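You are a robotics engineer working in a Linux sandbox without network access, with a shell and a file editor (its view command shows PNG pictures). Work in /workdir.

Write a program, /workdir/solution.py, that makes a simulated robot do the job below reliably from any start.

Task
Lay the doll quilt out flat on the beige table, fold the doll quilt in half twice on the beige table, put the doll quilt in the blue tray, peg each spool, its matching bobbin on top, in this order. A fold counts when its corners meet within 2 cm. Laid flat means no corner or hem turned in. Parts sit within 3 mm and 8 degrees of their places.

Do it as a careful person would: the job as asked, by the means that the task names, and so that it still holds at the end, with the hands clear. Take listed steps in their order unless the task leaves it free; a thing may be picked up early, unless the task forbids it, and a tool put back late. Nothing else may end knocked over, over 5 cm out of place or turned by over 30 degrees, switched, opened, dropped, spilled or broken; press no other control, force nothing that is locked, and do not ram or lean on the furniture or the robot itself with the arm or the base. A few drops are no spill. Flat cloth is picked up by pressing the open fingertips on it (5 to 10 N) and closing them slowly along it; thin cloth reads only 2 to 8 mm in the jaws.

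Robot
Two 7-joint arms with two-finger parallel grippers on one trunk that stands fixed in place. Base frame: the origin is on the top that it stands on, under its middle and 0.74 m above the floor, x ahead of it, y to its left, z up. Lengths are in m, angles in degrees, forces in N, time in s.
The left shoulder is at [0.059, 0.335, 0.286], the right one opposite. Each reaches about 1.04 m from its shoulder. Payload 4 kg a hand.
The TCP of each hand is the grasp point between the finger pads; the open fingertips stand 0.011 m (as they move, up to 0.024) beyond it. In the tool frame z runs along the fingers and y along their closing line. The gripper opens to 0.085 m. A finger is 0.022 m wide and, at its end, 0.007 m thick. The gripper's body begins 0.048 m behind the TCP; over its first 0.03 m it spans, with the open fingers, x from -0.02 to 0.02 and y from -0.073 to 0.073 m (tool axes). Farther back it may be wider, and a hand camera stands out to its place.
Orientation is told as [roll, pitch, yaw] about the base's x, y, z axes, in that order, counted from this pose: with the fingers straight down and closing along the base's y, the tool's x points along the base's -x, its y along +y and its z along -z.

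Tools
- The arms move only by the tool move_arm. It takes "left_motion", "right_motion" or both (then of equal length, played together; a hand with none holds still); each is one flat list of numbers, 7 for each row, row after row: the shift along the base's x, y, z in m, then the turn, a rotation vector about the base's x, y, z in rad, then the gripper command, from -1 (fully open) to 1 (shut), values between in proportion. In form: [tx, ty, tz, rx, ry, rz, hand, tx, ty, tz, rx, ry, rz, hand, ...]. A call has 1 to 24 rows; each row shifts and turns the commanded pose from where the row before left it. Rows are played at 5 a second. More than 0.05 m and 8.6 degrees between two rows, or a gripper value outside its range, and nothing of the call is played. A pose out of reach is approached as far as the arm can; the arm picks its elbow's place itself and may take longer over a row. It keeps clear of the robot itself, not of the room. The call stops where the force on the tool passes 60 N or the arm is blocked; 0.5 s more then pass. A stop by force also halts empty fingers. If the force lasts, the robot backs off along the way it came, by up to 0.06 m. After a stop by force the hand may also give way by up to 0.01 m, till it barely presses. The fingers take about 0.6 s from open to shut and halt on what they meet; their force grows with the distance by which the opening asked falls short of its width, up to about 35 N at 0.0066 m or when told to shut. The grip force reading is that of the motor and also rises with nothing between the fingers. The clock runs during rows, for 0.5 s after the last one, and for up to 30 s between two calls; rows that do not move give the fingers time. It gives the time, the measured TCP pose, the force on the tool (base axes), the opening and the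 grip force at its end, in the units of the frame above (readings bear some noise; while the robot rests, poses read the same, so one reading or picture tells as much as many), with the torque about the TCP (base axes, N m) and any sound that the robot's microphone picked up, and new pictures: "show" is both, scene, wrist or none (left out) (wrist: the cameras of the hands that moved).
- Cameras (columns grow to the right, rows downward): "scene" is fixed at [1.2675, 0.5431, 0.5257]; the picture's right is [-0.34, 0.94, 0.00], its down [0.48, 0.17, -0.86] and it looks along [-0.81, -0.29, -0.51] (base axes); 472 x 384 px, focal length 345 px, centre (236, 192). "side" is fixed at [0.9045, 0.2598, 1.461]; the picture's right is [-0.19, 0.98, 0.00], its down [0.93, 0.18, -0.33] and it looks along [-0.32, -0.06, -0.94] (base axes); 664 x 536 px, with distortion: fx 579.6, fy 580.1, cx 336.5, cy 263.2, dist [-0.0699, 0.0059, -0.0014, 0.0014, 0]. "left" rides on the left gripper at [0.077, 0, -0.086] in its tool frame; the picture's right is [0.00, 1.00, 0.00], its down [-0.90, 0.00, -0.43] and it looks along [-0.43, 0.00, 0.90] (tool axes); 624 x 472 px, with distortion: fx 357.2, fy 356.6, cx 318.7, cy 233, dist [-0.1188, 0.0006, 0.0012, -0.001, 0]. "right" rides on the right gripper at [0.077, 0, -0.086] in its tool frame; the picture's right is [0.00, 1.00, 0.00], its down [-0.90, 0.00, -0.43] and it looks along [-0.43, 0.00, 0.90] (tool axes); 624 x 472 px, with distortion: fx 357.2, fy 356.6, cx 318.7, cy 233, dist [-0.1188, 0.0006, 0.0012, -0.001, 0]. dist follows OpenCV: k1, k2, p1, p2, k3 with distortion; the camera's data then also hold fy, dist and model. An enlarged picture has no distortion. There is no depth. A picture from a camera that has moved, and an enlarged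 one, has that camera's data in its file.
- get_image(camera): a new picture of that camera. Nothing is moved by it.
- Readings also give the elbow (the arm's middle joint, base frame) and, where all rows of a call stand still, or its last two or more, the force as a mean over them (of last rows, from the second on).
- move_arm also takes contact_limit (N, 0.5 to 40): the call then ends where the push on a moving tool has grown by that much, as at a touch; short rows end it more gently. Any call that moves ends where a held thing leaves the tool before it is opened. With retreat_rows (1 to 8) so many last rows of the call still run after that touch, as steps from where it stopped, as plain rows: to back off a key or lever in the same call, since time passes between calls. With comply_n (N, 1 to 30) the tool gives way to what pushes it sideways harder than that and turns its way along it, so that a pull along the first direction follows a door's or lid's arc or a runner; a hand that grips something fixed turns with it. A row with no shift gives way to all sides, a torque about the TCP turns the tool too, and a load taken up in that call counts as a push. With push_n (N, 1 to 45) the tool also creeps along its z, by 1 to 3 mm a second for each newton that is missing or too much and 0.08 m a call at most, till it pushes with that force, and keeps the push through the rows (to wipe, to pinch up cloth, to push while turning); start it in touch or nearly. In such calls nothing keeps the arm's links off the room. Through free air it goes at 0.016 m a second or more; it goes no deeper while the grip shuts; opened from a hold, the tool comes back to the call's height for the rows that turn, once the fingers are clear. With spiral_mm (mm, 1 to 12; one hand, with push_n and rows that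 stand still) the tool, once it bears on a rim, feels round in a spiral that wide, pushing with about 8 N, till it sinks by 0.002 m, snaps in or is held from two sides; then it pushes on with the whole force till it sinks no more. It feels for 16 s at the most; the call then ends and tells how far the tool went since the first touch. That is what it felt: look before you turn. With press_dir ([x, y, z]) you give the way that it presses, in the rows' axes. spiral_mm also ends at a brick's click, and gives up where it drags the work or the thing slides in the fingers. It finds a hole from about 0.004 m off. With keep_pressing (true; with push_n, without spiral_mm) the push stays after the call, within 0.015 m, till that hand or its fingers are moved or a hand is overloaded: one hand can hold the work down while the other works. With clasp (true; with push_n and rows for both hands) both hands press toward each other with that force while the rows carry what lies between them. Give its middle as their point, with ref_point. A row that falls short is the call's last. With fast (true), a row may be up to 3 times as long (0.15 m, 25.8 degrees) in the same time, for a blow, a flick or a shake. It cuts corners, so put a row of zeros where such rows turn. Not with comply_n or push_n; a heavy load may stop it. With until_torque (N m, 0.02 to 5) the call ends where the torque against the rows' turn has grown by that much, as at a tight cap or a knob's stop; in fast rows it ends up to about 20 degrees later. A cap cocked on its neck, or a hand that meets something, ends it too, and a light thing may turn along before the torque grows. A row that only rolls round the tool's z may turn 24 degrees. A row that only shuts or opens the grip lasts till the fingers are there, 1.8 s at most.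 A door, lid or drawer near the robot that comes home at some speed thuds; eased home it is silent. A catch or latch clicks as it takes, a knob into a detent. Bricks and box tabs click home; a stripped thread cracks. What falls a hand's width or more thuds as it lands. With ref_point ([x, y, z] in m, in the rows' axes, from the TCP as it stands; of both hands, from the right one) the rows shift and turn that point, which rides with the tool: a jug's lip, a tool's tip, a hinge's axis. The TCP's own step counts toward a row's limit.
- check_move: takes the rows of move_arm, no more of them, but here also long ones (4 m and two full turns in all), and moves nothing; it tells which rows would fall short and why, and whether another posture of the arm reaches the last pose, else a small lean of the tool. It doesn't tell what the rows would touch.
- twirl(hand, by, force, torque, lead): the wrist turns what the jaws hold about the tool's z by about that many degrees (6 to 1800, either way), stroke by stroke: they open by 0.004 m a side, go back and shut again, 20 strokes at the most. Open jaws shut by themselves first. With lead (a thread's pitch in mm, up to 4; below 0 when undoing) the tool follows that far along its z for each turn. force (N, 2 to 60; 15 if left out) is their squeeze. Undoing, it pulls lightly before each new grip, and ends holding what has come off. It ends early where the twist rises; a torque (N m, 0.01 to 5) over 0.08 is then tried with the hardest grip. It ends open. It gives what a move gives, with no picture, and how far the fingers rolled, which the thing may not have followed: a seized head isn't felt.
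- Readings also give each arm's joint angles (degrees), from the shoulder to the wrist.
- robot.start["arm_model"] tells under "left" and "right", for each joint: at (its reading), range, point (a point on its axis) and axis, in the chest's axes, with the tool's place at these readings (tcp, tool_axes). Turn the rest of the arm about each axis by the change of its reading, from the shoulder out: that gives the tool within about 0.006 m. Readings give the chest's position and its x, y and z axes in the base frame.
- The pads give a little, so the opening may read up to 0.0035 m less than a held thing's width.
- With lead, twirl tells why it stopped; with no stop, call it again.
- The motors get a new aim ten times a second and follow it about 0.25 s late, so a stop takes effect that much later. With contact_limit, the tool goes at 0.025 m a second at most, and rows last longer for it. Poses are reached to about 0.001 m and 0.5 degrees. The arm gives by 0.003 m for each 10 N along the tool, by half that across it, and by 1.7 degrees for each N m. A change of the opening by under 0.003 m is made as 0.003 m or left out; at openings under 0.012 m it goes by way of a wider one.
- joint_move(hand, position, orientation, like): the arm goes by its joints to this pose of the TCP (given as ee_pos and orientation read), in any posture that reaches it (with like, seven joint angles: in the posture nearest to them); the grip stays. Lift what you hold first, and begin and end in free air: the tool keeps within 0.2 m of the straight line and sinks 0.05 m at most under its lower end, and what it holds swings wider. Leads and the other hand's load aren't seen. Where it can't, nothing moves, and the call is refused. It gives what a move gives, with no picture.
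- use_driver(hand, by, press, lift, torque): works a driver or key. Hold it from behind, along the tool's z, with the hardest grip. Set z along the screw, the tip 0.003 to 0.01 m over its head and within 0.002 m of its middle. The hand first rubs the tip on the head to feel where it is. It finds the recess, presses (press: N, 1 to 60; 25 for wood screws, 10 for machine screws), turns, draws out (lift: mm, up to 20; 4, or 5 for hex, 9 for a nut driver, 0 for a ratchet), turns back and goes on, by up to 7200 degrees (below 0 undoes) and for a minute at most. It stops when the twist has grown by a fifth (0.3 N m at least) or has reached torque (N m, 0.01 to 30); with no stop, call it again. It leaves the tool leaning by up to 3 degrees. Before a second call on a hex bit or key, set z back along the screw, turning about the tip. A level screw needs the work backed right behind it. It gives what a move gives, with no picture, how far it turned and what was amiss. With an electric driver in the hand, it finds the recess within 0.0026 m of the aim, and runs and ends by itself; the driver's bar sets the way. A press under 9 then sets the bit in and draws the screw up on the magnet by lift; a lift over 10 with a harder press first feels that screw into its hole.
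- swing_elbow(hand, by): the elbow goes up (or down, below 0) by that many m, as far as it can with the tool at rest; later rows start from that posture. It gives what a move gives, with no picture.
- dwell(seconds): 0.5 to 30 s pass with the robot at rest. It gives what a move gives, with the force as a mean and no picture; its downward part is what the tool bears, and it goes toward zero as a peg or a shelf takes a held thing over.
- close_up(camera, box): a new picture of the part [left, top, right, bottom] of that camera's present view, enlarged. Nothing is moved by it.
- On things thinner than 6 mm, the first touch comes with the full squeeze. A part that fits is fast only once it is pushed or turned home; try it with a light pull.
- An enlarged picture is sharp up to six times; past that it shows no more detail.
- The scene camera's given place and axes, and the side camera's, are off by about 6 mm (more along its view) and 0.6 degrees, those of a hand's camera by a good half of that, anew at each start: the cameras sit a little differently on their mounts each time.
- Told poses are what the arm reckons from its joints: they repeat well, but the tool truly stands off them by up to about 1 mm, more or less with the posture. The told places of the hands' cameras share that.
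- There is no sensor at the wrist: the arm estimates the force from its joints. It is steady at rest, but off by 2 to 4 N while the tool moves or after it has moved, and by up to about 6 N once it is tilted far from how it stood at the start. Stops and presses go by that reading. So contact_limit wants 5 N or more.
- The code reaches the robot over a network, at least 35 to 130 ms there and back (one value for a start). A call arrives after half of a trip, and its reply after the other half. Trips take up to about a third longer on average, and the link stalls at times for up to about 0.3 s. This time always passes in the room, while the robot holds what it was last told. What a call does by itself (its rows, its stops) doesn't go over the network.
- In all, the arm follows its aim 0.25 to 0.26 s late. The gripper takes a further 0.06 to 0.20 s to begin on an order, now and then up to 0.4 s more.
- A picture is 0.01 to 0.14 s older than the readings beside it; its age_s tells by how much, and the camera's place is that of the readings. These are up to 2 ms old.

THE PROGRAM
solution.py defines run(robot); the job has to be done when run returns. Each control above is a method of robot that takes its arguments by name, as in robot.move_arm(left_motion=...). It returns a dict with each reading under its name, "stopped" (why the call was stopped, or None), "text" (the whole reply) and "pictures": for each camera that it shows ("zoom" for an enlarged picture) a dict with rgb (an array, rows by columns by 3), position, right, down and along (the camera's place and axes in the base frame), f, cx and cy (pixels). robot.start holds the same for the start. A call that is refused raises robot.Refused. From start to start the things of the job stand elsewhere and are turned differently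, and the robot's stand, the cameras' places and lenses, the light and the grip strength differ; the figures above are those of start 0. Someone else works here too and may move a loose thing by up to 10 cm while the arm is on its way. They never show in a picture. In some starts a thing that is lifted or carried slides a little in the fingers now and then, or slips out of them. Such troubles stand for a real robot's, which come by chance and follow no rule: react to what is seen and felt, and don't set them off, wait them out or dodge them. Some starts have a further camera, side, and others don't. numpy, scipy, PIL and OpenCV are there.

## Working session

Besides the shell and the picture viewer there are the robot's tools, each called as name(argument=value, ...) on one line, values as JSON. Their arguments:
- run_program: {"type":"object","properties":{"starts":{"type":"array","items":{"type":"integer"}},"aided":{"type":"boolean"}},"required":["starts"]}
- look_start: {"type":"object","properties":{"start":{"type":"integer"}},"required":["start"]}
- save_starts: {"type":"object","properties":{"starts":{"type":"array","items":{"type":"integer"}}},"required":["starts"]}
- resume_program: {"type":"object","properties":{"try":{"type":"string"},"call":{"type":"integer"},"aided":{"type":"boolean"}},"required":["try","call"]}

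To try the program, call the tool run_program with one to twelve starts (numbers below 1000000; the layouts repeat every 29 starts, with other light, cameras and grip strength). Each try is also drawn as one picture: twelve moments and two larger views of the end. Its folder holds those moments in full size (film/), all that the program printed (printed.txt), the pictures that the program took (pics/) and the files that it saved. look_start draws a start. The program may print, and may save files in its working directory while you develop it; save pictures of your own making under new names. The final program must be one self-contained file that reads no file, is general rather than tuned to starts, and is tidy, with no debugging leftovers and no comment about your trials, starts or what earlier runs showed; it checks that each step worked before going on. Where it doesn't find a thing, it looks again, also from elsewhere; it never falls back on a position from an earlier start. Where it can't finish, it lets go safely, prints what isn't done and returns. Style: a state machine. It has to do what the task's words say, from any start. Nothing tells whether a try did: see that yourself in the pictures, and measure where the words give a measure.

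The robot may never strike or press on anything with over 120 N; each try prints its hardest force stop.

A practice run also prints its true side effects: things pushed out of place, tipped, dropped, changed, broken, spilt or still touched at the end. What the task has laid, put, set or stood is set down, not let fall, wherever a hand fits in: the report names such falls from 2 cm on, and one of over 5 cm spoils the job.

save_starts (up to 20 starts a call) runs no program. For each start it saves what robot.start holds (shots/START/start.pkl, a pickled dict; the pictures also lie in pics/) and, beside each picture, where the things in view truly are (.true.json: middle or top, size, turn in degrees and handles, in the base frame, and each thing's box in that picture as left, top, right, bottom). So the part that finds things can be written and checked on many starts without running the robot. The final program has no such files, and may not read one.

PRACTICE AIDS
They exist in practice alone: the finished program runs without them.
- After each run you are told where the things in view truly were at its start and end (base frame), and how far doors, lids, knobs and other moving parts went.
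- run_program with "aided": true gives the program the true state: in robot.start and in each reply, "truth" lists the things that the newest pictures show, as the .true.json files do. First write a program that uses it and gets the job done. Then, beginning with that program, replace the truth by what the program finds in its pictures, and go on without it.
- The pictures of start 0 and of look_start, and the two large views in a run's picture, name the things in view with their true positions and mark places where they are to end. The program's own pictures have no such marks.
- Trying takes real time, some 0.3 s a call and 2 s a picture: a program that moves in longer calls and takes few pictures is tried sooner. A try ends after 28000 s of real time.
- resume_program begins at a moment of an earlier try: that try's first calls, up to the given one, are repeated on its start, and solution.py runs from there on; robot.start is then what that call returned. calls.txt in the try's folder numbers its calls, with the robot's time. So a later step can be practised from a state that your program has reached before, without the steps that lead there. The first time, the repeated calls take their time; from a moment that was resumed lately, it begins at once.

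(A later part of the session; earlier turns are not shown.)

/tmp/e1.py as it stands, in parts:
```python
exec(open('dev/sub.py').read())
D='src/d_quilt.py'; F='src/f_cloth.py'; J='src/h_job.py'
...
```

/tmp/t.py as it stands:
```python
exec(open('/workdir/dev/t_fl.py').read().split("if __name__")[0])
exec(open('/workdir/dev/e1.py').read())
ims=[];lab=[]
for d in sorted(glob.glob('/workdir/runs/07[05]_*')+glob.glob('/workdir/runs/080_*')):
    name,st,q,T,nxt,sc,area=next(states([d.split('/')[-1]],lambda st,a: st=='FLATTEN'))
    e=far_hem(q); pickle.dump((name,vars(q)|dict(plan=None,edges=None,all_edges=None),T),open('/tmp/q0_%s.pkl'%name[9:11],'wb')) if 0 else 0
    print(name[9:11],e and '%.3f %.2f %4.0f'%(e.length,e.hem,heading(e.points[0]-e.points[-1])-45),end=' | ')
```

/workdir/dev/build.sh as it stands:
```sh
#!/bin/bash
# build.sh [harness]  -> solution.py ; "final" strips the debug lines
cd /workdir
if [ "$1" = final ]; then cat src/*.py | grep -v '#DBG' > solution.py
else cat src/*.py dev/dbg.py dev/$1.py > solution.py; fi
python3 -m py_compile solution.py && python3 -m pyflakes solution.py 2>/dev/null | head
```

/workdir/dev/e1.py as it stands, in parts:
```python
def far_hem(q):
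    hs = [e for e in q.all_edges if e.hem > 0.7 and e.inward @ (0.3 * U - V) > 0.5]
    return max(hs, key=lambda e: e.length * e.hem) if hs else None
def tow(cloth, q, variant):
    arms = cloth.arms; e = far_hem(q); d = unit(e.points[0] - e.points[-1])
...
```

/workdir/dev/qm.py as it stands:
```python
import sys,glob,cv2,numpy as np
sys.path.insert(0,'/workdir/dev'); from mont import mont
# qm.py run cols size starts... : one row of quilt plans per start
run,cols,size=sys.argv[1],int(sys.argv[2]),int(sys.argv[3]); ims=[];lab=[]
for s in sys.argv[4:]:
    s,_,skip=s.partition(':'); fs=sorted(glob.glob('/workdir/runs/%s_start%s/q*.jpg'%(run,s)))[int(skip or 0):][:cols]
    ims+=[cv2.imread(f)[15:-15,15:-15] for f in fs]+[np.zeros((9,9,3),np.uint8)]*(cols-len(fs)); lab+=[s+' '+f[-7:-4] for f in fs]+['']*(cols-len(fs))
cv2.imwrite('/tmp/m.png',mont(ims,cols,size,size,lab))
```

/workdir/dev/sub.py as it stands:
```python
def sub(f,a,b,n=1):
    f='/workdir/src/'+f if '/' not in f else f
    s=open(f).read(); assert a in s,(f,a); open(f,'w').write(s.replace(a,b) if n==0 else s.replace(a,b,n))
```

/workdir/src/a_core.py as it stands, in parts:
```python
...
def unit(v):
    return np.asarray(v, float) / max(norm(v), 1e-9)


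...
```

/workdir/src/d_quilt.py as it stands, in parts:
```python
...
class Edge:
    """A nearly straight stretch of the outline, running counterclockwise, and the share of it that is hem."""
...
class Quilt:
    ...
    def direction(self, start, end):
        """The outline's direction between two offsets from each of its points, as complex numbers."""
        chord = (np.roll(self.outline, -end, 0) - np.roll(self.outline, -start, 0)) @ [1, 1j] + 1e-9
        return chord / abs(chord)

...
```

```bash
cd /workdir && python3 - <<'E'
exec(open('dev/sub.py').read())
sub('dev/e1.py','''    hs = [e for e in q.all_edges if e.hem > 0.7 and e.inward @ (0.3 * U - V) > 0.5]
    return max(hs, key=lambda e: e.length * e.hem) if hs else None
''','''    n = len(q.outline); k = int((q.outline @ V).argmin()); idx = (np.arange(n) + k) % n
    inw = q.direction(-12, 12) * 1j; inw = np.c_[inw.real, inw.imag]
    m = ndimage.binary_closing((q.is_hem & (inw @ unit(0.25 * U - V) > 0.35))[idx], np.ones(16))
    lab, c = ndimage.label(m)
    if not c: return None
    run = idx[lab == 1 + np.bincount(lab)[1:].argmax()]
    return Edge(q.outline[run], q.is_hem[run].mean())
''')
E
python3 /tmp/t.py; dev/build.sh e1
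```

```text
29 0.133 1.00   -2 | 30 0.164 0.95   -9 | 31 0.187 1.00    9 | 32 0.210 1.00   21 | 33 0.209 1.00    6 | 34 0.175 1.00  -21 | 35 0.218 1.00    8 | 36 0.140 0.95  -12 | 37 0.196 1.00   20 | 38 0.180 1.00    5 | 39 0.116 1.00   -8 | 40 0.139 0.91  -30 | 41 0.129 0.87  -15 | 42 0.169 1.00  -18 | 43 0.190 1.00  -15 | 44 0.146 0.90   16 | 45 0.187 0.81   -6 | 46 0.174 0.95   17 | 47 0.198 1.00  -14 | 48 0.180 1.00   15 | 49 0.149 0.85  -10 | 50 0.142 1.00  -21 | 51 0.172 1.00    5 | 52 0.196 1.00   16 | 53 0.178 0.92  -14 | 54 0.135 1.00  -36 | 55 0.202 1.00   24 | 56 0.125 1.00   -1 | 57 0.133 1.00  -14 | 58 0.131 1.00   -3 | 59 0.164 0.96   -8 | 60 0.187 1.00    8 | 61 0.211 1.00   21 | 62 0.209 0.96    7 | 63 0.175 1.00  -20 | 64 0.219 1.00    8 | 
```

run_program(starts=[55,57,68,74,75,76,77,80,67,71,70,61], aided=true)

```text
start 55: the program ran to its end; ended at 208 s after 106 calls; force stops 0; side effects: none; picture: runs/081_start55/film.png
truly, at the start (base frame, m): doll quilt middle [0.52, 0.437, 0.021], its own corners [[0.558, 0.448, 0.001], [0.564, 0.367, 0.001], [0.427, 0.409, 0.001], [0.494, 0.603, 0.003]], 27% lying open; beige table top [0.172, 0.082, 0.0], turned 45.0 degrees; basket top [0.204, -0.148, 0.004], turned 48.0 degrees; peg stand middle [0.68, 0.312, 0.042], turned 47.0 degrees; teal quilting spool middle [0.772, 0.412, 0.022], turned 165.0 degrees; teal bobbin middle [0.826, 0.382, 0.006], turned -26.0 degrees; orange quilting spool middle [0.779, 0.289, 0.03], turned 45.0 degrees; orange bobbin middle [0.787, 0.221, 0.014], turned 45.0 degrees; blue tray middle [0.204, -0.148, 0.02], turned 48.0 degrees
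truly, at the end (base frame, m): doll quilt middle [0.398, 0.175, 0.002], its own corners [[0.601, 0.182, 0.001], [0.416, -0.029, 0.001], [0.193, 0.208, 0.001], [0.404, 0.406, 0.003]], 87% lying open; beige table top [0.172, 0.082, 0.0], turned 45.0 degrees; basket top [0.204, -0.148, 0.004], turned 48.0 degrees; peg stand middle [0.68, 0.312, 0.042], turned 47.0 degrees; teal quilting spool middle [0.772, 0.412, 0.022], turned 165.0 degrees; teal bobbin middle [0.826, 0.382, 0.006], turned -26.0 degrees; orange quilting spool middle [0.779, 0.289, 0.03], turned 45.0 degrees; orange bobbin middle [0.787, 0.221, 0.014], turned 45.0 degrees; blue tray middle [0.204, -0.148, 0.02], turned 48.0 degrees; peg stand parts board middle [0.784, 0.256, 0.004], turned 45.0 degrees; cone stand base middle [0.466, 0.305, -0.227], turned 135.0 degrees

start 57: the program ran to its end; ended at 190 s after 106 calls; force stops 0; side effects: none; picture: runs/081_start57/film.png
truly, at the start (base frame, m): doll quilt middle [0.511, 0.441, 0.023], its own corners [[0.583, 0.404, 0.001], [0.521, 0.35, 0.001], [0.425, 0.486, 0.001], [0.59, 0.583, 0.002]], 27% lying open; beige table top [0.172, 0.082, 0.0], turned 45.0 degrees; basket top [0.22, -0.186, 0.004], turned 41.0 degrees; peg stand middle [0.683, 0.377, 0.042], turned 53.0 degrees; teal quilting spool middle [0.787, 0.437, 0.022], turned -31.0 degrees; teal bobbin middle [0.708, 0.261, 0.014], turned -100.0 degrees; orange quilting spool middle [0.779, 0.289, 0.03], turned 45.0 degrees; orange bobbin middle [0.787, 0.221, 0.014], turned 45.0 degrees; blue tray middle [0.22, -0.186, 0.02], turned 41.0 degrees
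truly, at the end (base frame, m): doll quilt middle [0.45, 0.145, 0.001], its own corners [[0.688, 0.144, 0.001], [0.446, -0.085, 0.003], [0.215, 0.146, 0.001], [0.449, 0.38, 0.002]], 100% lying open; beige table top [0.172, 0.082, 0.0], turned 45.0 degrees; basket top [0.22, -0.186, 0.004], turned 41.0 degrees; peg stand middle [0.683, 0.377, 0.042], turned 53.0 degrees; teal quilting spool middle [0.787, 0.437, 0.022], turned -31.0 degrees; teal bobbin middle [0.708, 0.261, 0.014], turned -100.0 degrees; orange quilting spool middle [0.779, 0.289, 0.03], turned 45.0 degrees; orange bobbin middle [0.787, 0.221, 0.014], turned 45.0 degrees; peg stand parts board middle [0.784, 0.256, 0.004], turned 45.0 degrees; blue tray middle [0.22, -0.186, 0.02], turned 41.0 degrees

start 68: the program ran to its end; ended at 213 s after 106 calls; force stops 0; side effects: none; picture: runs/081_start68/film.png
truly, at the start (base frame, m): doll quilt middle [0.511, 0.469, 0.02], its own corners [[0.557, 0.476, 0.001], [0.53, 0.386, 0.001], [0.4, 0.525, 0.001], [0.517, 0.623, 0.002]], 26% lying open; beige table top [0.172, 0.082, 0.0], turned 45.0 degrees; basket top [0.199, -0.154, 0.004], turned 40.0 degrees; peg stand middle [0.635, 0.337, 0.042], turned 38.0 degrees; teal quilting spool middle [0.738, 0.18, 0.03], turned 142.0 degrees; teal bobbin middle [0.718, 0.247, 0.014], turned 46.0 degrees; orange quilting spool middle [0.774, 0.284, 0.03], turned 40.0 degrees; orange bobbin middle [0.777, 0.215, 0.014], turned 40.0 degrees; blue tray middle [0.199, -0.154, 0.02], turned 40.0 degrees
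truly, at the end (base frame, m): doll quilt middle [0.483, 0.115, 0.006], its own corners [[0.596, 0.136, 0.001], [0.473, -0.052, 0.007], [0.277, 0.065, 0.007], [0.484, 0.319, 0.005]], 63% lying open; beige table top [0.172, 0.082, 0.0], turned 45.0 degrees; basket top [0.199, -0.154, 0.004], turned 40.0 degrees; peg stand middle [0.635, 0.337, 0.042], turned 38.0 degrees; teal quilting spool middle [0.738, 0.18, 0.03], turned 142.0 degrees; teal bobbin middle [0.718, 0.247, 0.014], turned 46.0 degrees; orange quilting spool middle [0.774, 0.284, 0.03], turned 40.0 degrees; orange bobbin middle [0.777, 0.215, 0.014], turned 40.0 degrees; peg stand parts board middle [0.776, 0.25, 0.004], turned 40.0 degrees; blue tray middle [0.199, -0.154, 0.02], turned 40.0 degrees

start 74: the program ran to its end; ended at 137 s after 75 calls; force stops 0; side effects: none; picture: runs/081_start74/film.png
truly, at the start (base frame, m): doll quilt middle [0.526, 0.501, 0.019], its own corners [[0.588, 0.483, 0.001], [0.531, 0.417, 0.001], [0.411, 0.535, 0.001], [0.577, 0.657, 0.002]], 28% lying open; beige table top [0.172, 0.082, 0.0], turned 45.0 degrees; basket top [0.217, -0.188, 0.004], turned 62.0 degrees; peg stand middle [0.675, 0.341, 0.042], turned 30.0 degrees; teal quilting spool middle [0.908, 0.259, 0.022], turned -46.0 degrees; teal bobbin middle [0.707, 0.24, 0.014], turned 112.0 degrees; orange quilting spool middle [0.779, 0.289, 0.03], turned 45.0 degrees; orange bobbin middle [0.787, 0.221, 0.014], turned 45.0 degrees; blue tray middle [0.217, -0.188, 0.02], turned 62.0 degrees
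truly, at the end (base frame, m): doll quilt middle [0.451, 0.14, 0.001], its own corners [[0.688, 0.144, 0.001], [0.452, -0.089, 0.005], [0.217, 0.141, 0.001], [0.448, 0.375, 0.002]], 98% lying open; beige table top [0.172, 0.082, 0.0], turned 45.0 degrees; basket top [0.217, -0.188, 0.004], turned 62.0 degrees; peg stand middle [0.675, 0.341, 0.042], turned 30.0 degrees; teal quilting spool middle [0.908, 0.259, 0.022], turned -46.0 degrees; teal bobbin middle [0.707, 0.24, 0.014], turned 112.0 degrees; orange quilting spool middle [0.779, 0.289, 0.03], turned 45.0 degrees; orange bobbin middle [0.787, 0.221, 0.014], turned 45.0 degrees

start 75: the program ran to its end; ended at 196 s after 91 calls; force stops 0; side effects: none; picture: runs/081_start75/film.png
truly, at the start (base frame, m): doll quilt middle [0.531, 0.441, 0.021], its own corners [[0.564, 0.469, 0.008], [0.583, 0.39, 0.001], [0.405, 0.432, 0.001], [0.477, 0.582, 0.002]], 27% lying open; beige table top [0.172, 0.082, 0.0], turned 45.0 degrees; basket top [0.28, -0.155, 0.004], turned 55.0 degrees; peg stand middle [0.651, 0.338, 0.042], turned 48.0 degrees; teal quilting spool middle [0.759, 0.405, 0.022], turned 143.0 degrees; teal bobbin middle [0.883, 0.343, 0.006], turned -127.0 degrees; orange quilting spool middle [0.779, 0.289, 0.03], turned 45.0 degrees; orange bobbin middle [0.787, 0.221, 0.014], turned 45.0 degrees; blue tray middle [0.28, -0.155, 0.02], turned 55.0 degrees
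truly, at the end (base frame, m): doll quilt middle [0.505, 0.113, 0.009], its own corners [[0.407, -0.056, 0.001], [0.343, 0.143, 0.021], [0.61, 0.288, 0.001], [0.629, 0.126, 0.004]], 54% lying open; beige table top [0.172, 0.082, 0.0], turned 45.0 degrees; basket top [0.28, -0.155, 0.004], turned 55.0 degrees; peg stand middle [0.651, 0.338, 0.042], turned 48.0 degrees; teal quilting spool middle [0.759, 0.405, 0.022], turned 143.0 degrees; teal bobbin middle [0.883, 0.343, 0.006], turned -127.0 degrees; orange quilting spool middle [0.779, 0.289, 0.03], turned 45.0 degrees; orange bobbin middle [0.787, 0.221, 0.014], turned 45.0 degrees; blue tray middle [0.28, -0.155, 0.02], turned 55.0 degrees; peg stand parts board middle [0.784, 0.256, 0.004], turned 45.0 degrees

start 76: the program ran to its end; ended at 199 s after 101 calls; force stops 0; side effects: none; picture: runs/081_start76/film.png
truly, at the start (base frame, m): doll quilt middle [0.553, 0.446, 0.021], its own corners [[0.593, 0.469, 0.001], [0.584, 0.377, 0.001], [0.448, 0.509, 0.003], [0.599, 0.592, 0.002]], 29% lying open; beige table top [0.172, 0.082, 0.0], turned 45.0 degrees; basket top [0.236, -0.192, 0.004], turned 39.0 degrees; peg stand middle [0.682, 0.361, 0.042], turned 35.0 degrees; teal quilting spool middle [0.782, 0.363, 0.013], turned -161.0 degrees; teal bobbin middle [0.755, 0.162, 0.014], turned -110.0 degrees; orange quilting spool middle [0.782, 0.283, 0.03], turned 40.0 degrees; orange bobbin middle [0.784, 0.215, 0.014], turned 40.0 degrees; blue tray middle [0.236, -0.192, 0.02], turned 39.0 degrees
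truly, at the end (base frame, m): doll quilt middle [0.452, 0.144, 0.002], its own corners [[0.647, 0.192, 0.001], [0.458, -0.076, 0.008], [0.22, 0.135, 0.001], [0.454, 0.375, 0.003]], 88% lying open; beige table top [0.172, 0.082, 0.0], turned 45.0 degrees; basket top [0.236, -0.192, 0.004], turned 39.0 degrees; peg stand middle [0.682, 0.361, 0.042], turned 35.0 degrees; teal quilting spool middle [0.782, 0.363, 0.013], turned -161.0 degrees; teal bobbin middle [0.755, 0.162, 0.014], turned -110.0 degrees; orange quilting spool middle [0.782, 0.283, 0.03], turned 40.0 degrees; orange bobbin middle [0.784, 0.215, 0.014], turned 40.0 degrees; peg stand parts board middle [0.784, 0.249, 0.004], turned 40.0 degrees; blue tray middle [0.236, -0.192, 0.02], turned 39.0 degrees

start 77: the program ran to its end; ended at 211 s after 101 calls; force stops 0; side effects: none; picture: runs/081_start77/film.png
truly, at the start (base frame, m): doll quilt middle [0.564, 0.483, 0.022], its own corners [[0.585, 0.515, 0.008], [0.611, 0.437, 0.001], [0.432, 0.476, 0.001], [0.515, 0.624, 0.002]], 28% lying open; beige table top [0.172, 0.082, 0.0], turned 45.0 degrees; basket top [0.238, -0.158, 0.004], turned 69.0 degrees; peg stand middle [0.709, 0.351, 0.042], turned 44.0 degrees; teal quilting spool middle [0.756, 0.195, 0.03], turned -47.0 degrees; teal bobbin middle [0.713, 0.258, 0.014], turned 24.0 degrees; orange quilting spool middle [0.792, 0.298, 0.03], turned 46.0 degrees; orange bobbin middle [0.802, 0.23, 0.014], turned 46.0 degrees; blue tray middle [0.238, -0.158, 0.02], turned 69.0 degrees
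truly, at the end (base frame, m): doll quilt middle [0.467, 0.128, 0.005], its own corners [[0.483, 0.36, 0.001], [0.656, 0.103, 0.01], [0.45, -0.062, 0.001], [0.257, 0.129, 0.001]], 80% lying open; beige table top [0.172, 0.082, 0.0], turned 45.0 degrees; basket top [0.238, -0.158, 0.004], turned 69.0 degrees; peg stand middle [0.709, 0.351, 0.042], turned 44.0 degrees; teal quilting spool middle [0.756, 0.195, 0.03], turned -47.0 degrees; teal bobbin middle [0.713, 0.258, 0.014], turned 24.0 degrees; orange quilting spool middle [0.792, 0.298, 0.03], turned 46.0 degrees; orange bobbin middle [0.802, 0.23, 0.014], turned 46.0 degrees; blue tray middle [0.238, -0.158, 0.02], turned 69.0 degrees; peg stand parts board middle [0.798, 0.265, 0.004], turned 46.0 degrees
lay the quilt out flat: the right hand has no cloth

start 80: the program ran to its end; ended at 165 s after 87 calls; force stops 0; side effects: none; picture: runs/081_start80/film.png
truly, at the start (base frame, m): doll quilt middle [0.495, 0.497, 0.022], its own corners [[0.529, 0.504, 0.004], [0.545, 0.433, 0.001], [0.391, 0.511, 0.001], [0.484, 0.652, 0.002]], 28% lying open; beige table top [0.172, 0.082, 0.0], turned 45.0 degrees; basket top [0.238, -0.179, 0.004], turned 26.0 degrees; peg stand middle [0.641, 0.331, 0.042], turned 66.0 degrees; teal quilting spool middle [0.898, 0.31, 0.022], turned -141.0 degrees; teal bobbin middle [0.729, 0.249, 0.014], turned 34.0 degrees; orange quilting spool middle [0.779, 0.289, 0.03], turned 45.0 degrees; orange bobbin middle [0.787, 0.221, 0.014], turned 45.0 degrees; blue tray middle [0.238, -0.179, 0.02], turned 26.0 degrees
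truly, at the end (base frame, m): doll quilt middle [0.414, 0.16, 0.001], its own corners [[0.652, 0.158, 0.001], [0.411, -0.067, 0.002], [0.181, 0.166, 0.001], [0.412, 0.388, 0.004]], 98% lying open; beige table top [0.172, 0.082, 0.0], turned 45.0 degrees; basket top [0.238, -0.179, 0.004], turned 26.0 degrees; peg stand middle [0.641, 0.331, 0.042], turned 66.0 degrees; teal quilting spool middle [0.898, 0.31, 0.022], turned -141.0 degrees; teal bobbin middle [0.729, 0.249, 0.014], turned 34.0 degrees; orange quilting spool middle [0.779, 0.289, 0.03], turned 45.0 degrees; orange bobbin middle [0.787, 0.221, 0.014], turned 45.0 degrees

start 67: the program ran to its end; ended at 204 s after 110 calls; force stops 0; side effects: none; picture: runs/081_start67/film.png
truly, at the start (base frame, m): doll quilt middle [0.567, 0.51, 0.017], its own corners [[0.605, 0.537, 0.001], [0.624, 0.43, 0.001], [0.422, 0.529, 0.001], [0.551, 0.659, 0.002]], 27% lying open; beige table top [0.172, 0.082, 0.0], turned 45.0 degrees; basket top [0.211, -0.131, 0.004], turned 77.0 degrees; peg stand middle [0.634, 0.337, 0.042], turned 59.0 degrees; teal quilting spool middle [0.751, 0.199, 0.03], turned 72.0 degrees; teal bobbin middle [0.732, 0.279, 0.014], turned 52.0 degrees; orange quilting spool middle [0.778, 0.296, 0.03], turned 48.0 degrees; orange bobbin middle [0.79, 0.229, 0.014], turned 48.0 degrees
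truly, at the end (base frame, m): doll quilt middle [0.464, 0.141, 0.001], its own corners [[0.455, -0.099, 0.001], [0.239, 0.151, 0.005], [0.461, 0.372, 0.001], [0.693, 0.135, 0.004]], 97% lying open; beige table top [0.172, 0.082, 0.0], turned 45.0 degrees; basket top [0.211, -0.131, 0.004], turned 77.0 degrees; peg stand middle [0.634, 0.337, 0.042], turned 59.0 degrees; teal quilting spool middle [0.751, 0.199, 0.03], turned 72.0 degrees; teal bobbin middle [0.732, 0.279, 0.014], turned 52.0 degrees; orange quilting spool middle [0.778, 0.296, 0.03], turned 48.0 degrees; orange bobbin middle [0.79, 0.229, 0.014], turned 48.0 degrees; peg stand parts board middle [0.784, 0.263, 0.004], turned 48.0 degrees; blue tray middle [0.211, -0.131, 0.02], turned 77.0 degrees

start 71: the program ran to its end; ended at 152 s after 78 calls; force stops 0; side effects: none; picture: runs/081_start71/film.png
truly, at the start (base frame, m): doll quilt middle [0.503, 0.514, 0.017], its own corners [[0.537, 0.526, 0.001], [0.531, 0.442, 0.001], [0.372, 0.6, 0.001], [0.54, 0.656, 0.001]], 28% lying open; beige table top [0.172, 0.082, 0.0], turned 45.0 degrees; basket top [0.206, -0.147, 0.004], turned 24.0 degrees; peg stand middle [0.668, 0.347, 0.042], turned 54.0 degrees; teal quilting spool middle [0.77, 0.444, 0.022], turned -152.0 degrees; teal bobbin middle [0.769, 0.169, 0.014], turned 176.0 degrees; orange quilting spool middle [0.779, 0.284, 0.03], turned 45.0 degrees; orange bobbin middle [0.787, 0.217, 0.014], turned 45.0 degrees; blue tray middle [0.206, -0.147, 0.02], turned 24.0 degrees
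truly, at the end (base frame, m): doll quilt middle [0.444, 0.134, 0.001], its own corners [[0.682, 0.137, 0.001], [0.448, -0.097, 0.001], [0.213, 0.139, 0.001], [0.444, 0.368, 0.002]], 98% lying open; beige table top [0.172, 0.082, 0.0], turned 45.0 degrees; basket top [0.206, -0.147, 0.004], turned 24.0 degrees; peg stand middle [0.668, 0.347, 0.042], turned 54.0 degrees; teal quilting spool middle [0.77, 0.444, 0.022], turned -152.0 degrees; teal bobbin middle [0.769, 0.169, 0.014], turned 176.0 degrees; orange quilting spool middle [0.779, 0.284, 0.03], turned 45.0 degrees; orange bobbin middle [0.787, 0.217, 0.014], turned 45.0 degrees

start 70: the program ran to its end; ended at 204 s after 102 calls; force stops 0; side effects: none; picture: runs/081_start70/film.png
truly, at the start (base frame, m): doll quilt middle [0.541, 0.455, 0.018], its own corners [[0.588, 0.464, 0.001], [0.579, 0.374, 0.001], [0.405, 0.494, 0.001], [0.566, 0.604, 0.001]], 26% lying open; beige table top [0.172, 0.082, 0.0], turned 45.0 degrees; basket top [0.211, -0.12, 0.004], turned 29.0 degrees; peg stand middle [0.692, 0.341, 0.042], turned 56.0 degrees; teal quilting spool middle [0.718, 0.194, 0.03], turned -154.0 degrees; teal bobbin middle [0.899, 0.252, 0.006], turned -33.0 degrees; orange quilting spool middle [0.779, 0.289, 0.03], turned 45.0 degrees; orange bobbin middle [0.787, 0.221, 0.014], turned 45.0 degrees; blue tray middle [0.211, -0.12, 0.02], turned 29.0 degrees
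truly, at the end (base frame, m): doll quilt middle [0.393, 0.19, 0.002], its own corners [[0.623, 0.184, 0.001], [0.371, -0.037, 0.003], [0.215, 0.183, 0.048], [0.428, 0.388, 0.008]], 81% lying open; beige table top [0.172, 0.082, 0.0], turned 45.0 degrees; basket top [0.211, -0.12, 0.004], turned 29.0 degrees; peg stand middle [0.692, 0.341, 0.042], turned 56.0 degrees; teal quilting spool middle [0.718, 0.194, 0.03], turned -154.0 degrees; teal bobbin middle [0.899, 0.252, 0.006], turned -33.0 degrees; orange quilting spool middle [0.779, 0.289, 0.03], turned 45.0 degrees; orange bobbin middle [0.787, 0.221, 0.014], turned 45.0 degrees; blue tray middle [0.211, -0.12, 0.02], turned 29.0 degrees; peg stand parts board middle [0.784, 0.256, 0.004], turned 45.0 degrees

start 61: the program ran to its end; ended at 198 s after 94 calls; force stops 0; side effects: none; picture: runs/081_start61/film.png
truly, at the start (base frame, m): doll quilt middle [0.556, 0.447, 0.018], its own corners [[0.602, 0.45, 0.001], [0.617, 0.371, 0.001], [0.421, 0.398, 0.001], [0.503, 0.602, 0.001]], 33% lying open; beige table top [0.172, 0.082, 0.0], turned 45.0 degrees; basket top [0.268, -0.142, 0.004], turned 47.0 degrees; peg stand middle [0.683, 0.322, 0.042], turned 47.0 degrees; teal quilting spool middle [0.73, 0.183, 0.03], turned 53.0 degrees; teal bobbin middle [0.792, 0.423, 0.006], turned -108.0 degrees; orange quilting spool middle [0.779, 0.28, 0.03], turned 44.0 degrees; orange bobbin middle [0.786, 0.212, 0.014], turned 44.0 degrees; blue tray middle [0.268, -0.142, 0.02], turned 47.0 degrees
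truly, at the end (base frame, m): doll quilt middle [0.463, 0.152, 0.003], its own corners [[0.665, 0.18, 0.001], [0.434, -0.032, 0.001], [0.236, 0.149, 0.001], [0.476, 0.325, 0.001]], 79% lying open; beige table top [0.172, 0.082, 0.0], turned 45.0 degrees; basket top [0.268, -0.142, 0.004], turned 47.0 degrees; peg stand middle [0.683, 0.322, 0.042], turned 47.0 degrees; teal quilting spool middle [0.73, 0.183, 0.03], turned 53.0 degrees; teal bobbin middle [0.792, 0.423, 0.006], turned -108.0 degrees; orange quilting spool middle [0.779, 0.28, 0.03], turned 44.0 degrees; orange bobbin middle [0.786, 0.212, 0.014], turned 44.0 degrees; peg stand parts board middle [0.783, 0.247, 0.004], turned 44.0 degrees; blue tray middle [0.268, -0.142, 0.02], turned 47.0 degrees
```

```bash
cd /workdir; dev/fl.sh 081; python3 dev/qm.py 081 8 235 57 74 76 80 71 61
```

```text
081_start55: SURVEY@0 CLEAR@7 .26 .33 L(.208,0.95) .72 L(.294,1.0) .71 L(.3,1.0) .65 L(.279,0.69) .77 S 208.3 END real 750 calls 106
081_start57: SURVEY@0 CLEAR@7 .26 .28 L(.232,1.0) .66 L(.247,1.0) .70 L(.328,1.0) .83 S .98F I c5/z3 190.1 END real 656 calls 106
081_start61: SURVEY@0 CLEAR@7 .32 .56 L(.316,1.0) .75 S .90 S .92 W .94 L(.33,1.0) 198.1 END real 525 calls 94
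081_start67: SURVEY@0 CLEAR@7 .26 .27 L(.202,0.96) .52 L(.277,1.0) .58 L(.273,1.0) .79 S .95 I c3/z5 203.4 END real 727 calls 110
081_start68: SURVEY@0 CLEAR@6 .25 .22 L(.178,1.0) .52 L(.237,0.95) .62 L(.279,0.02) .72 L(.264,0.2) .63 L(.263,0.16) 213.2 END real 876 calls 106
081_start70: SURVEY@0 CLEAR@7 .25 .27 D .44 L(.291,0.32,stretch) .65 L(.331,1.0) .78 S .79 L(.327,1.0) 204.3 END real 632 calls 102
081_start71: SURVEY@0 CLEAR@7 .27 .46 L(.271,1.0) .80 S .96 I c4/z2 .96F FOLD_ONCE@78 152.0 END real 424 calls 78
081_start74: SURVEY@0 CLEAR@6 .26 .49 L(.329,1.0) .82 S .97F I c6/z5 .97F FOLD_ONCE@75 137.3 END real 368 calls 75
081_start75: SURVEY@0 CLEAR@13 .26 .28 L(.177,1.0) .53 L(.297,1.0) .62 L(.291,0.58) 195.8 END real 686 calls 91
081_start76: SURVEY@0 CLEAR@6 .29 .39 L(.275,1.0) .68 L(.309,1.0) .71 L(.297,1.0) .78 S .79 L(.328,1.0) 198.6 END real 729 calls 101
081_start77: SURVEY@0 CLEAR@7 .26 .30 L(.186,1.0) .45 L(.284,1.0,stretch) <the right hand has no cloth> .43 D .34 L(.303,0.09,stretch) .27 L(.246,0.5,stretch) 211.4 END real 720 calls 101
081_start80: SURVEY@0 CLEAR@6 .27 .36 L(.293,0.98) .79 S .93 S .95F I c6/z4 .96F FOLD_ONCE@87 164.5 END real 456 calls 87
```

View /tmp/m.png

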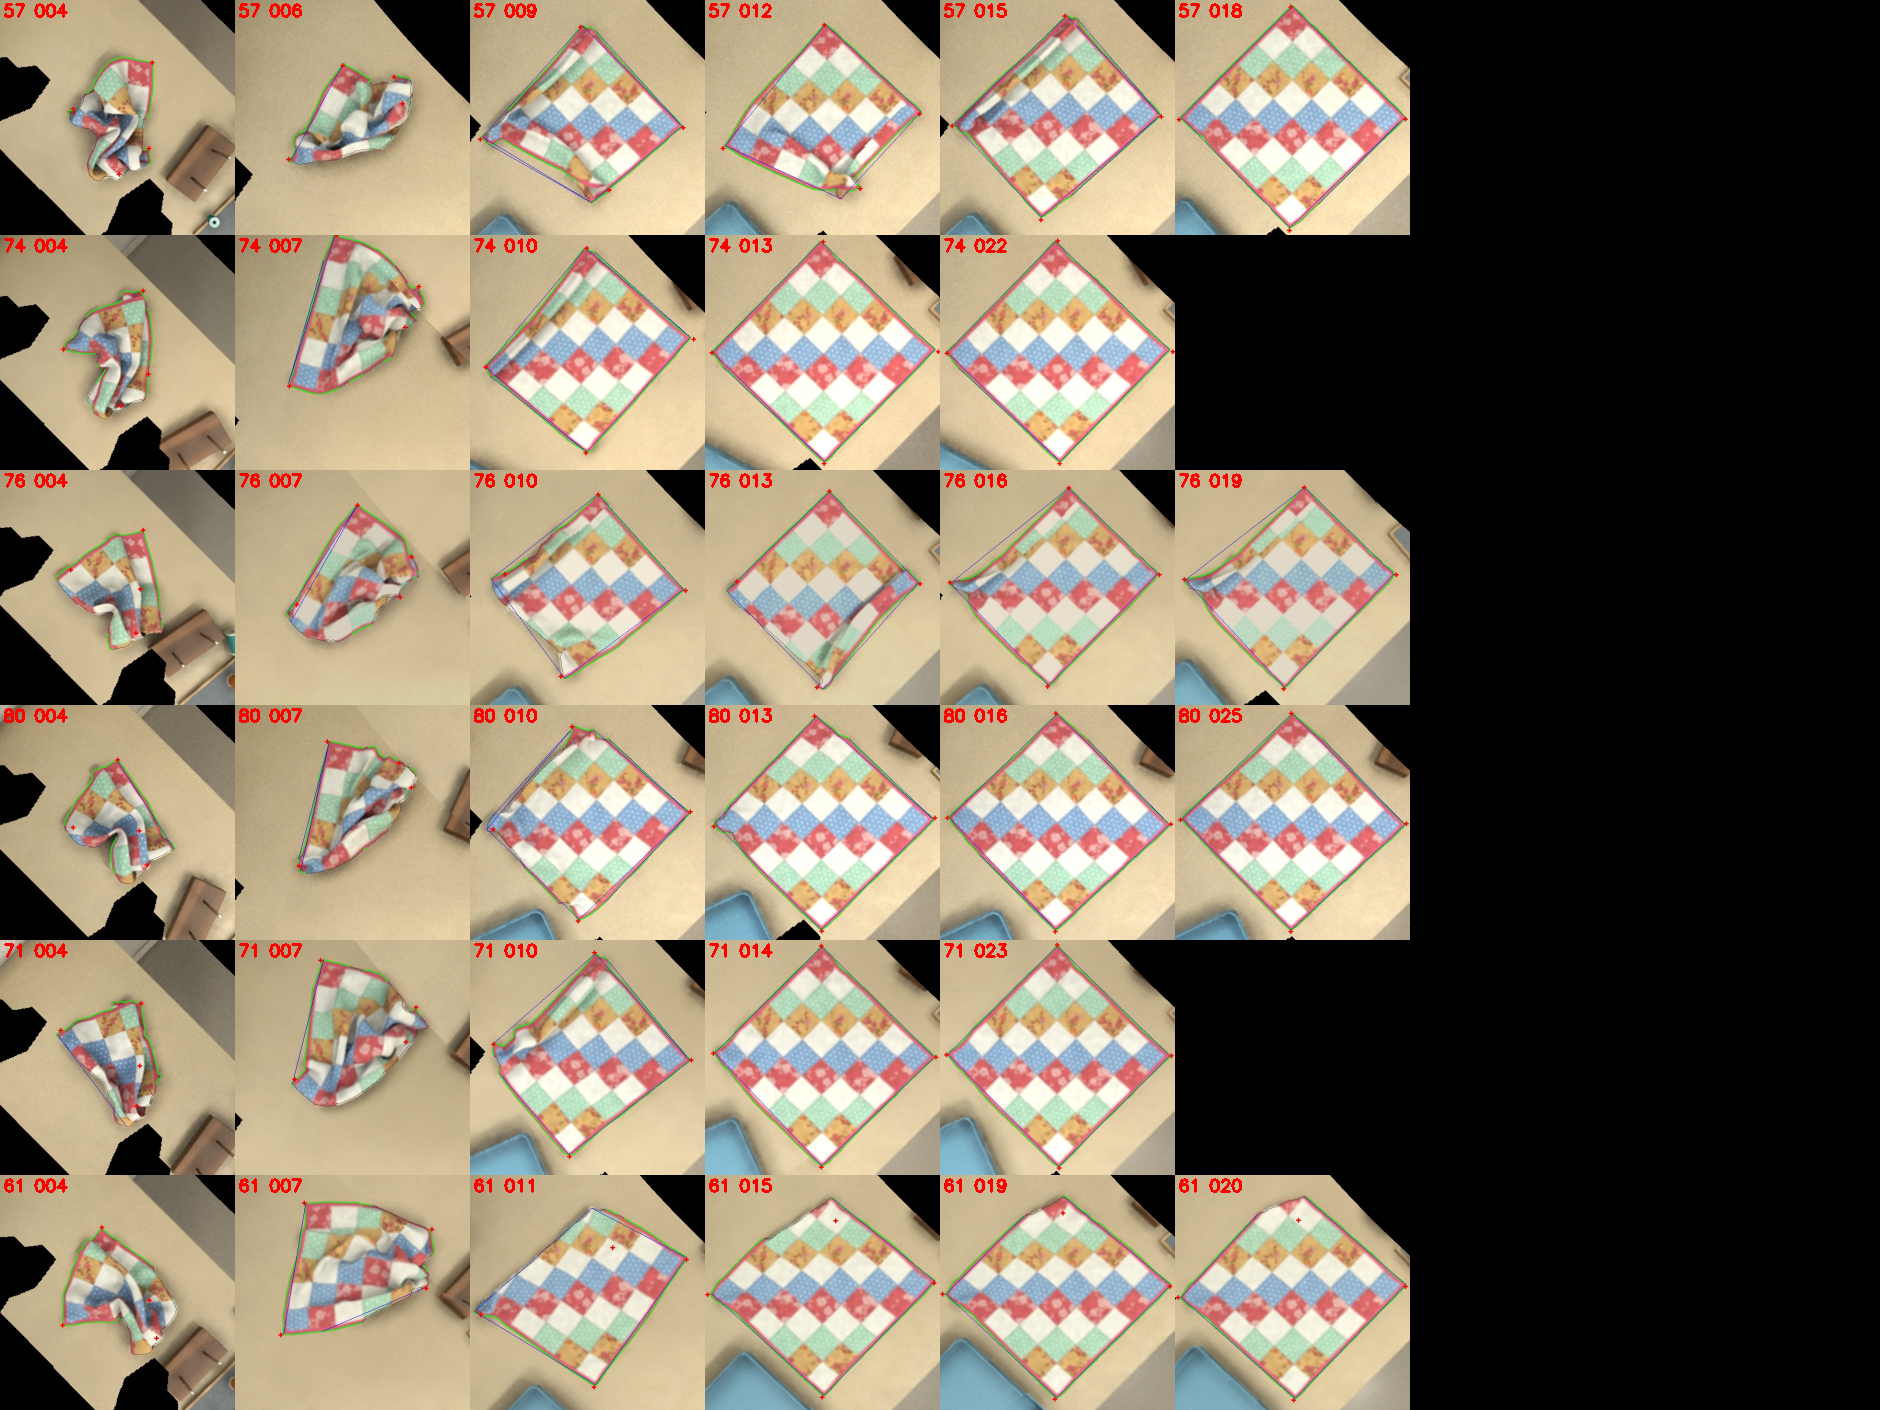

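```bash
cd /workdir && python3 dev/qm.py 081 7 270 55 67 68 70 75 77; grep -E "SPREAD|SMOOTH|stretch|room|quilt area|WIPE|released" runs/081_start76/log.txt runs/081_start61/log.txt runs/081_start70/log.txt | cut -c14-210
```

```text
t76/log.txt:  20.1 quilt area 0.290 flat False box [0.2064 0.2172] 35.5 hem 0.58 Q [(751, -88, 1), (680, -146, 1), (677, 43, 3), (842, -5, 2)] open 0.29 top 0.069 pair 172 all 216
t76/log.txt:  31.8    released j3 [20, -36] gaps [0.0295, 0.0851] Fz [-0.8, 0.1] Q [(651, -122, 7), (574, -164, 1), (411, -22, 1), (647, 35, 2)] open 0.41 top 0.060 pair 217 all 260
t76/log.txt:  47.5 quilt area 0.397 flat False box [0.2885 0.195 ] 51.3 hem 0.61 Q [(651, -122, 7), (574, -164, 1), (411, -22, 1), (647, 35, 2)] open 0.41 top 0.060 pair 217 all 260
t76/log.txt:  47.5 SPREAD 0.275 1.0   spread [(0.631, 0.001, 0), (0.408, -0.051, 0)]
t76/log.txt:  66.1 stretch 0.231 0.248
t76/log.txt:  66.1 room 0.0 0
t76/log.txt:  77.3    released j3 [28, -4] gaps [0.0497, 0.0504] Fz [0.7, -1.9] Q [(549, -307, 1), (238, -250, 5), (306, -16, 1), (561, -37, 3)] open 0.70 top 0.028 pair 270 all 387
t76/log.txt:  80.7 quilt area 0.687 flat False box [0.311  0.2772] 39.2 hem 0.70 Q [(549, -307, 1), (238, -250, 5), (306, -16, 1), (561, -37, 3)] open 0.70 top 0.028 pair 270 all 387
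t76/log.txt:  80.7 SPREAD 0.309 1.0   spread [(0.528, -0.268, 0), (0.27, -0.233, 0)]
t76/log.txt:  97.1 stretch 0.264 0.28
t76/log.txt:  97.1 room 0.0 0
t76/log.txt: 110.8    released j3 [22, -4] gaps [0.05, 0.0504] Fz [1.2, -1.6] Q [(575, -343, 1), (270, -344, 1), (308, -69, 5), (578, -73, 3)] open 0.73 top 0.031 pair 277 all 410
t76/log.txt: 115.6 quilt area 0.716 flat False box [0.3056 0.2915] 44.7 hem 0.72 Q [(575, -343, 1), (270, -344, 1), (308, -69, 5), (578, -73, 3)] open 0.73 top 0.031 pair 277 all 410
t76/log.txt: 115.6 SPREAD 0.297 1.0   spread [(0.553, -0.105, 0), (0.303, -0.102, 0)]
t76/log.txt: 132.1 stretch 0.249 0.256
t76/log.txt: 132.1 room 0.0 0
t76/log.txt: 145.3    released j3 [21, -10] gaps [0.0504, 0.0508] Fz [-0.4, 1.7] Q [(578, -295, 1), (248, -295, 12), (257, 3, 1), (572, -33, 4)] open 0.79 top 0.023 pair 298 all 437
t76/log.txt: 148.8 quilt area 0.782 flat False box [0.3346 0.3   ] 45.2 hem 0.96 Q [(578, -295, 1), (248, -295, 12), (257, 3, 1), (572, -33, 4)] open 0.79 top 0.023 pair 298 all 437
t76/log.txt: 148.8 SMOOTH 0.114 -1.0
t76/log.txt: 157.3 room 0.0 0
t76/log.txt: 163.0    released j3 [17, -5] gaps [0.02, 0.02] Fz [0.6, -0.9] Q [(590, -380, 1), (255, -383, 10), (270, -75, 1), (583, -116, 5)] open 0.81 top 0.022 pair 308 all 442
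t76/log.txt: 168.2 quilt area 0.795 flat False box [0.3358 0.3067] 45.3 hem 0.98 Q [(590, -380, 1), (255, -383, 10), (270, -75, 1), (583, -116, 5)] open 0.81 top 0.022 pair 308 all 442
t76/log.txt: 168.2 SPREAD 0.328 1.0   spread [(0.563, -0.347, 0), (0.281, -0.349, 0)]
t76/log.txt: 186.2 stretch 0.282 0.289
t76/log.txt: 186.2 room 0.0 0
t76/log.txt: 198.6    released j3 [15, -11] gaps [0.0497, 0.05] Fz [0.4, -0.8] Q [(593, -322, 1), (270, -378, 8), (251, -60, 1), (586, -56, 3)] open 0.88 top 0.017 pair 318 all 451
t61/log.txt:  23.8 quilt area 0.321 flat False box [0.2144 0.237 ] 67.1 hem 0.58 Q [(744, -107, 1), (699, -174, 1), (579, -16, 1), (781, 70, 1)] open 0.33 top 0.067 pair 198 all 258
t61/log.txt:  35.9    released j3 [10, 22] gaps [0.0304, 0.0851] Fz [0.3, -0.7] Q [(738, -113, 1), (643, -192, 1), (360, -46, 1), (589, 114, 1)] open 0.59 top 0.048 pair 279 all 384
t61/log.txt:  53.8 quilt area 0.566 flat False box [0.2984 0.2857] 79.2 hem 0.65 Q [(738, -113, 1), (643, -192, 1), (360, -46, 1), (589, 114, 1)] open 0.59 top 0.048 pair 279 all 384
t61/log.txt:  53.8 SPREAD 0.316 1.0   spread [(0.65, 0.029, 0), (0.394, -0.059, 0)]
t61/log.txt:  74.3 stretch 0.27 0.335
t61/log.txt:  74.3 room 0.0 0
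t61/log.txt:  87.5    released j3 [10, -13] gaps [0.0505, 0.0502] Fz [0.3, 0.6] Q [(612, -209, 1), (287, -260, 1), (227, 13, 15), (520, -82, 1)] open 0.76 top 0.028 pair 281 all 444
t61/log.txt:  98.6 quilt area 0.752 flat False box [0.3413 0.3073] 56.2 hem 0.69 Q [(612, -209, 1), (287, -260, 1), (227, 13, 15), (520, -82, 1)] open 0.76 top 0.028 pair 281 all 444
t61/log.txt:  98.6 SMOOTH 0.054 -1.0
t61/log.txt: 105.6 room 0.0 0
t61/log.txt: 111.5    released j3 [-6, -3] gaps [0.0205, 0.0195] Fz [-0.2, -1.1] Q [(583, -349, 1), (250, -352, 1), (233, -32, 1), (530, -112, 1)] open 0.90 top 0.017 pair 321 all 473
t61/log.txt: 120.9 quilt area 0.900 flat False box [0.3354 0.3383] 48.2 hem 0.87 Q [(583, -349, 1), (250, -352, 1), (233, -32, 1), (530, -112, 1)] open 0.90 top 0.017 pair 321 all 473
t61/log.txt: 120.9 SMOOTH 0.169 -1.0
t61/log.txt: 129.8 room 0.0 0
t61/log.txt: 135.6    released j3 [-7, 6] gaps [0.0195, 0.0201] Fz [0.6, 0.0] Q [(585, -402, 1), (250, -398, 1), (239, -78, 1), (536, -136, 1)] open 0.93 top 0.018 pair 320 all 474
t61/log.txt: 144.7 quilt area 0.929 flat False box [0.3383 0.3369] 46.9 hem 0.93 Q [(585, -402, 1), (250, -398, 1), (239, -78, 1), (536, -136, 1)] open 0.93 top 0.018 pair 320 all 474
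t61/log.txt: 144.7 WIPE left 0 [0.017 0.002 0.004 0.   ]
t61/log.txt: 167.0 quilt area 0.946 flat False box [0.3462 0.3292] 46.3 hem 0.90 Q [(598, -387, 1), (266, -390, 1), (247, -69, 1), (538, -132, 1)] open 0.94 top 0.013 pair 322 all 475
t61/log.txt: 167.0 SPREAD 0.33 1.0   spread [(0.577, -0.354, 0), (0.293, -0.359, 0)]
t61/log.txt: 184.3 stretch 0.282 0.304
t61/log.txt: 184.3 room 0.0 0
t61/log.txt: 198.1    released j3 [-5, -12] gaps [0.0502, 0.0502] Fz [1.7, 1.7] Q [(598, -343, 1), (284, -330, 1), (272, -62, 1), (566, -107, 1)] open 0.79 top 0.030 pair 268 all 430
t70/log.txt:  23.6 quilt area 0.251 flat False box [0.1904 0.2231] 39.5 hem 0.54 Q [(744, -88, 1), (674, -145, 1), (636, 63, 1), (827, 27, 1)] open 0.26 top 0.064 pair 195 all 230
t70/log.txt:  38.7    released j3 [13, -30] gaps [0.0851, 0.0851] Fz [-0.9, -1.7] Q [(669, -126, 1), (612, -190, 1), (391, 23, 5), (566, -21, 1)] open 0.29 top 0.059 pair 180 all 315
t70/log.txt:  56.4 quilt area 0.279 flat False box [0.3133 0.135 ] 13.2 hem 0.27 Q [(669, -126, 1), (612, -190, 1), (391, 23, 5), (566, -21, 1)] open 0.29 top 0.059 pair 180 all 315
t70/log.txt:  77.4    released j3 [-1, 13] gaps [0.0506, 0.0851] Fz [-1.0, 0.0] Q [(562, -74, 1), (416, -152, 1), (233, -325, 5), (484, -194, 3)] open 0.47 top 0.030 pair 252 all 414
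t70/log.txt:  84.9 quilt area 0.446 flat False box [0.409  0.2106] 77.2 hem 0.42 Q [(562, -74, 1), (416, -152, 1), (233, -325, 5), (484, -194, 3)] open 0.47 top 0.030 pair 252 all 414
t70/log.txt:  84.9 SPREAD 0.291 0.32   stretch [(0.412, -0.128, 0), (0.3, -0.344, 0)]
t70/log.txt: 102.0 stretch 0.243 0.261
t70/log.txt: 102.0 room 0.0 0
t70/log.txt: 113.8    released j3 [36, -7] gaps [0.0496, 0.0499] Fz [-1.8, 0.6] Q [(599, -194, 1), (274, -276, 1), (230, 4, 1), (508, -69, 1)] open 0.68 top 0.036 pair 283 all 419
t70/log.txt: 120.6 quilt area 0.659 flat False box [0.3365 0.2798] 57.8 hem 0.73 Q [(599, -194, 1), (274, -276, 1), (230, 4, 1), (508, -69, 1)] open 0.68 top 0.036 pair 283 all 419
t70/log.txt: 120.6 SPREAD 0.331 1.0   spread [(0.565, -0.164, 0), (0.29, -0.236, 0)]
t70/log.txt: 135.6 stretch 0.284 0.296
t70/log.txt: 135.6 room 0.0 0
t70/log.txt: 148.1    released j3 [29, -7] gaps [0.0499, 0.0506] Fz [-0.5, -0.3] Q [(594, -320, 2), (264, -327, 6), (261, -54, 1), (587, -57, 1)] open 0.79 top 0.017 pair 273 all 426
t70/log.txt: 152.8 quilt area 0.787 flat False box [0.3373 0.2707] 46.1 hem 0.99 Q [(594, -320, 2), (264, -327, 6), (261, -54, 1), (587, -57, 1)] open 0.79 top 0.017 pair 273 all 426
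t70/log.txt: 152.8 SMOOTH 0.131 1.0
t70/log.txt: 159.7 room 0.0 0
t70/log.txt: 164.5    released j3 [31, -14] gaps [0.0198, 0.0198] Fz [-2.4, 0.1] Q [(590, -231, 2), (260, -236, 6), (255, 37, 1), (588, 35, 2)] open 0.80 top 0.016 pair 273 all 429
t70/log.txt: 175.5 quilt area 0.797 flat False box [0.3372 0.2731] 45.6 hem 1.00 Q [(590, -231, 2), (260, -236, 6), (255, 37, 1), (588, 35, 2)] open 0.80 top 0.016 pair 273 all 429
t70/log.txt: 175.5 SPREAD 0.327 1.0   spread [(0.562, 0.004, 0), (0.283, 0.007, 0)]
t70/log.txt: 193.1 stretch 0.278 0.284
t70/log.txt: 193.1 room 0.0 0
t70/log.txt: 204.3    released j3 [23, -6] gaps [0.0506, 0.0496] Fz [-0.5, 0.5] Q [(571, -310, 1), (236, -288, 3), (281, -23, 48), (577, -28, 8)] open 0.81 top 0.048 pair 282 all 429
```

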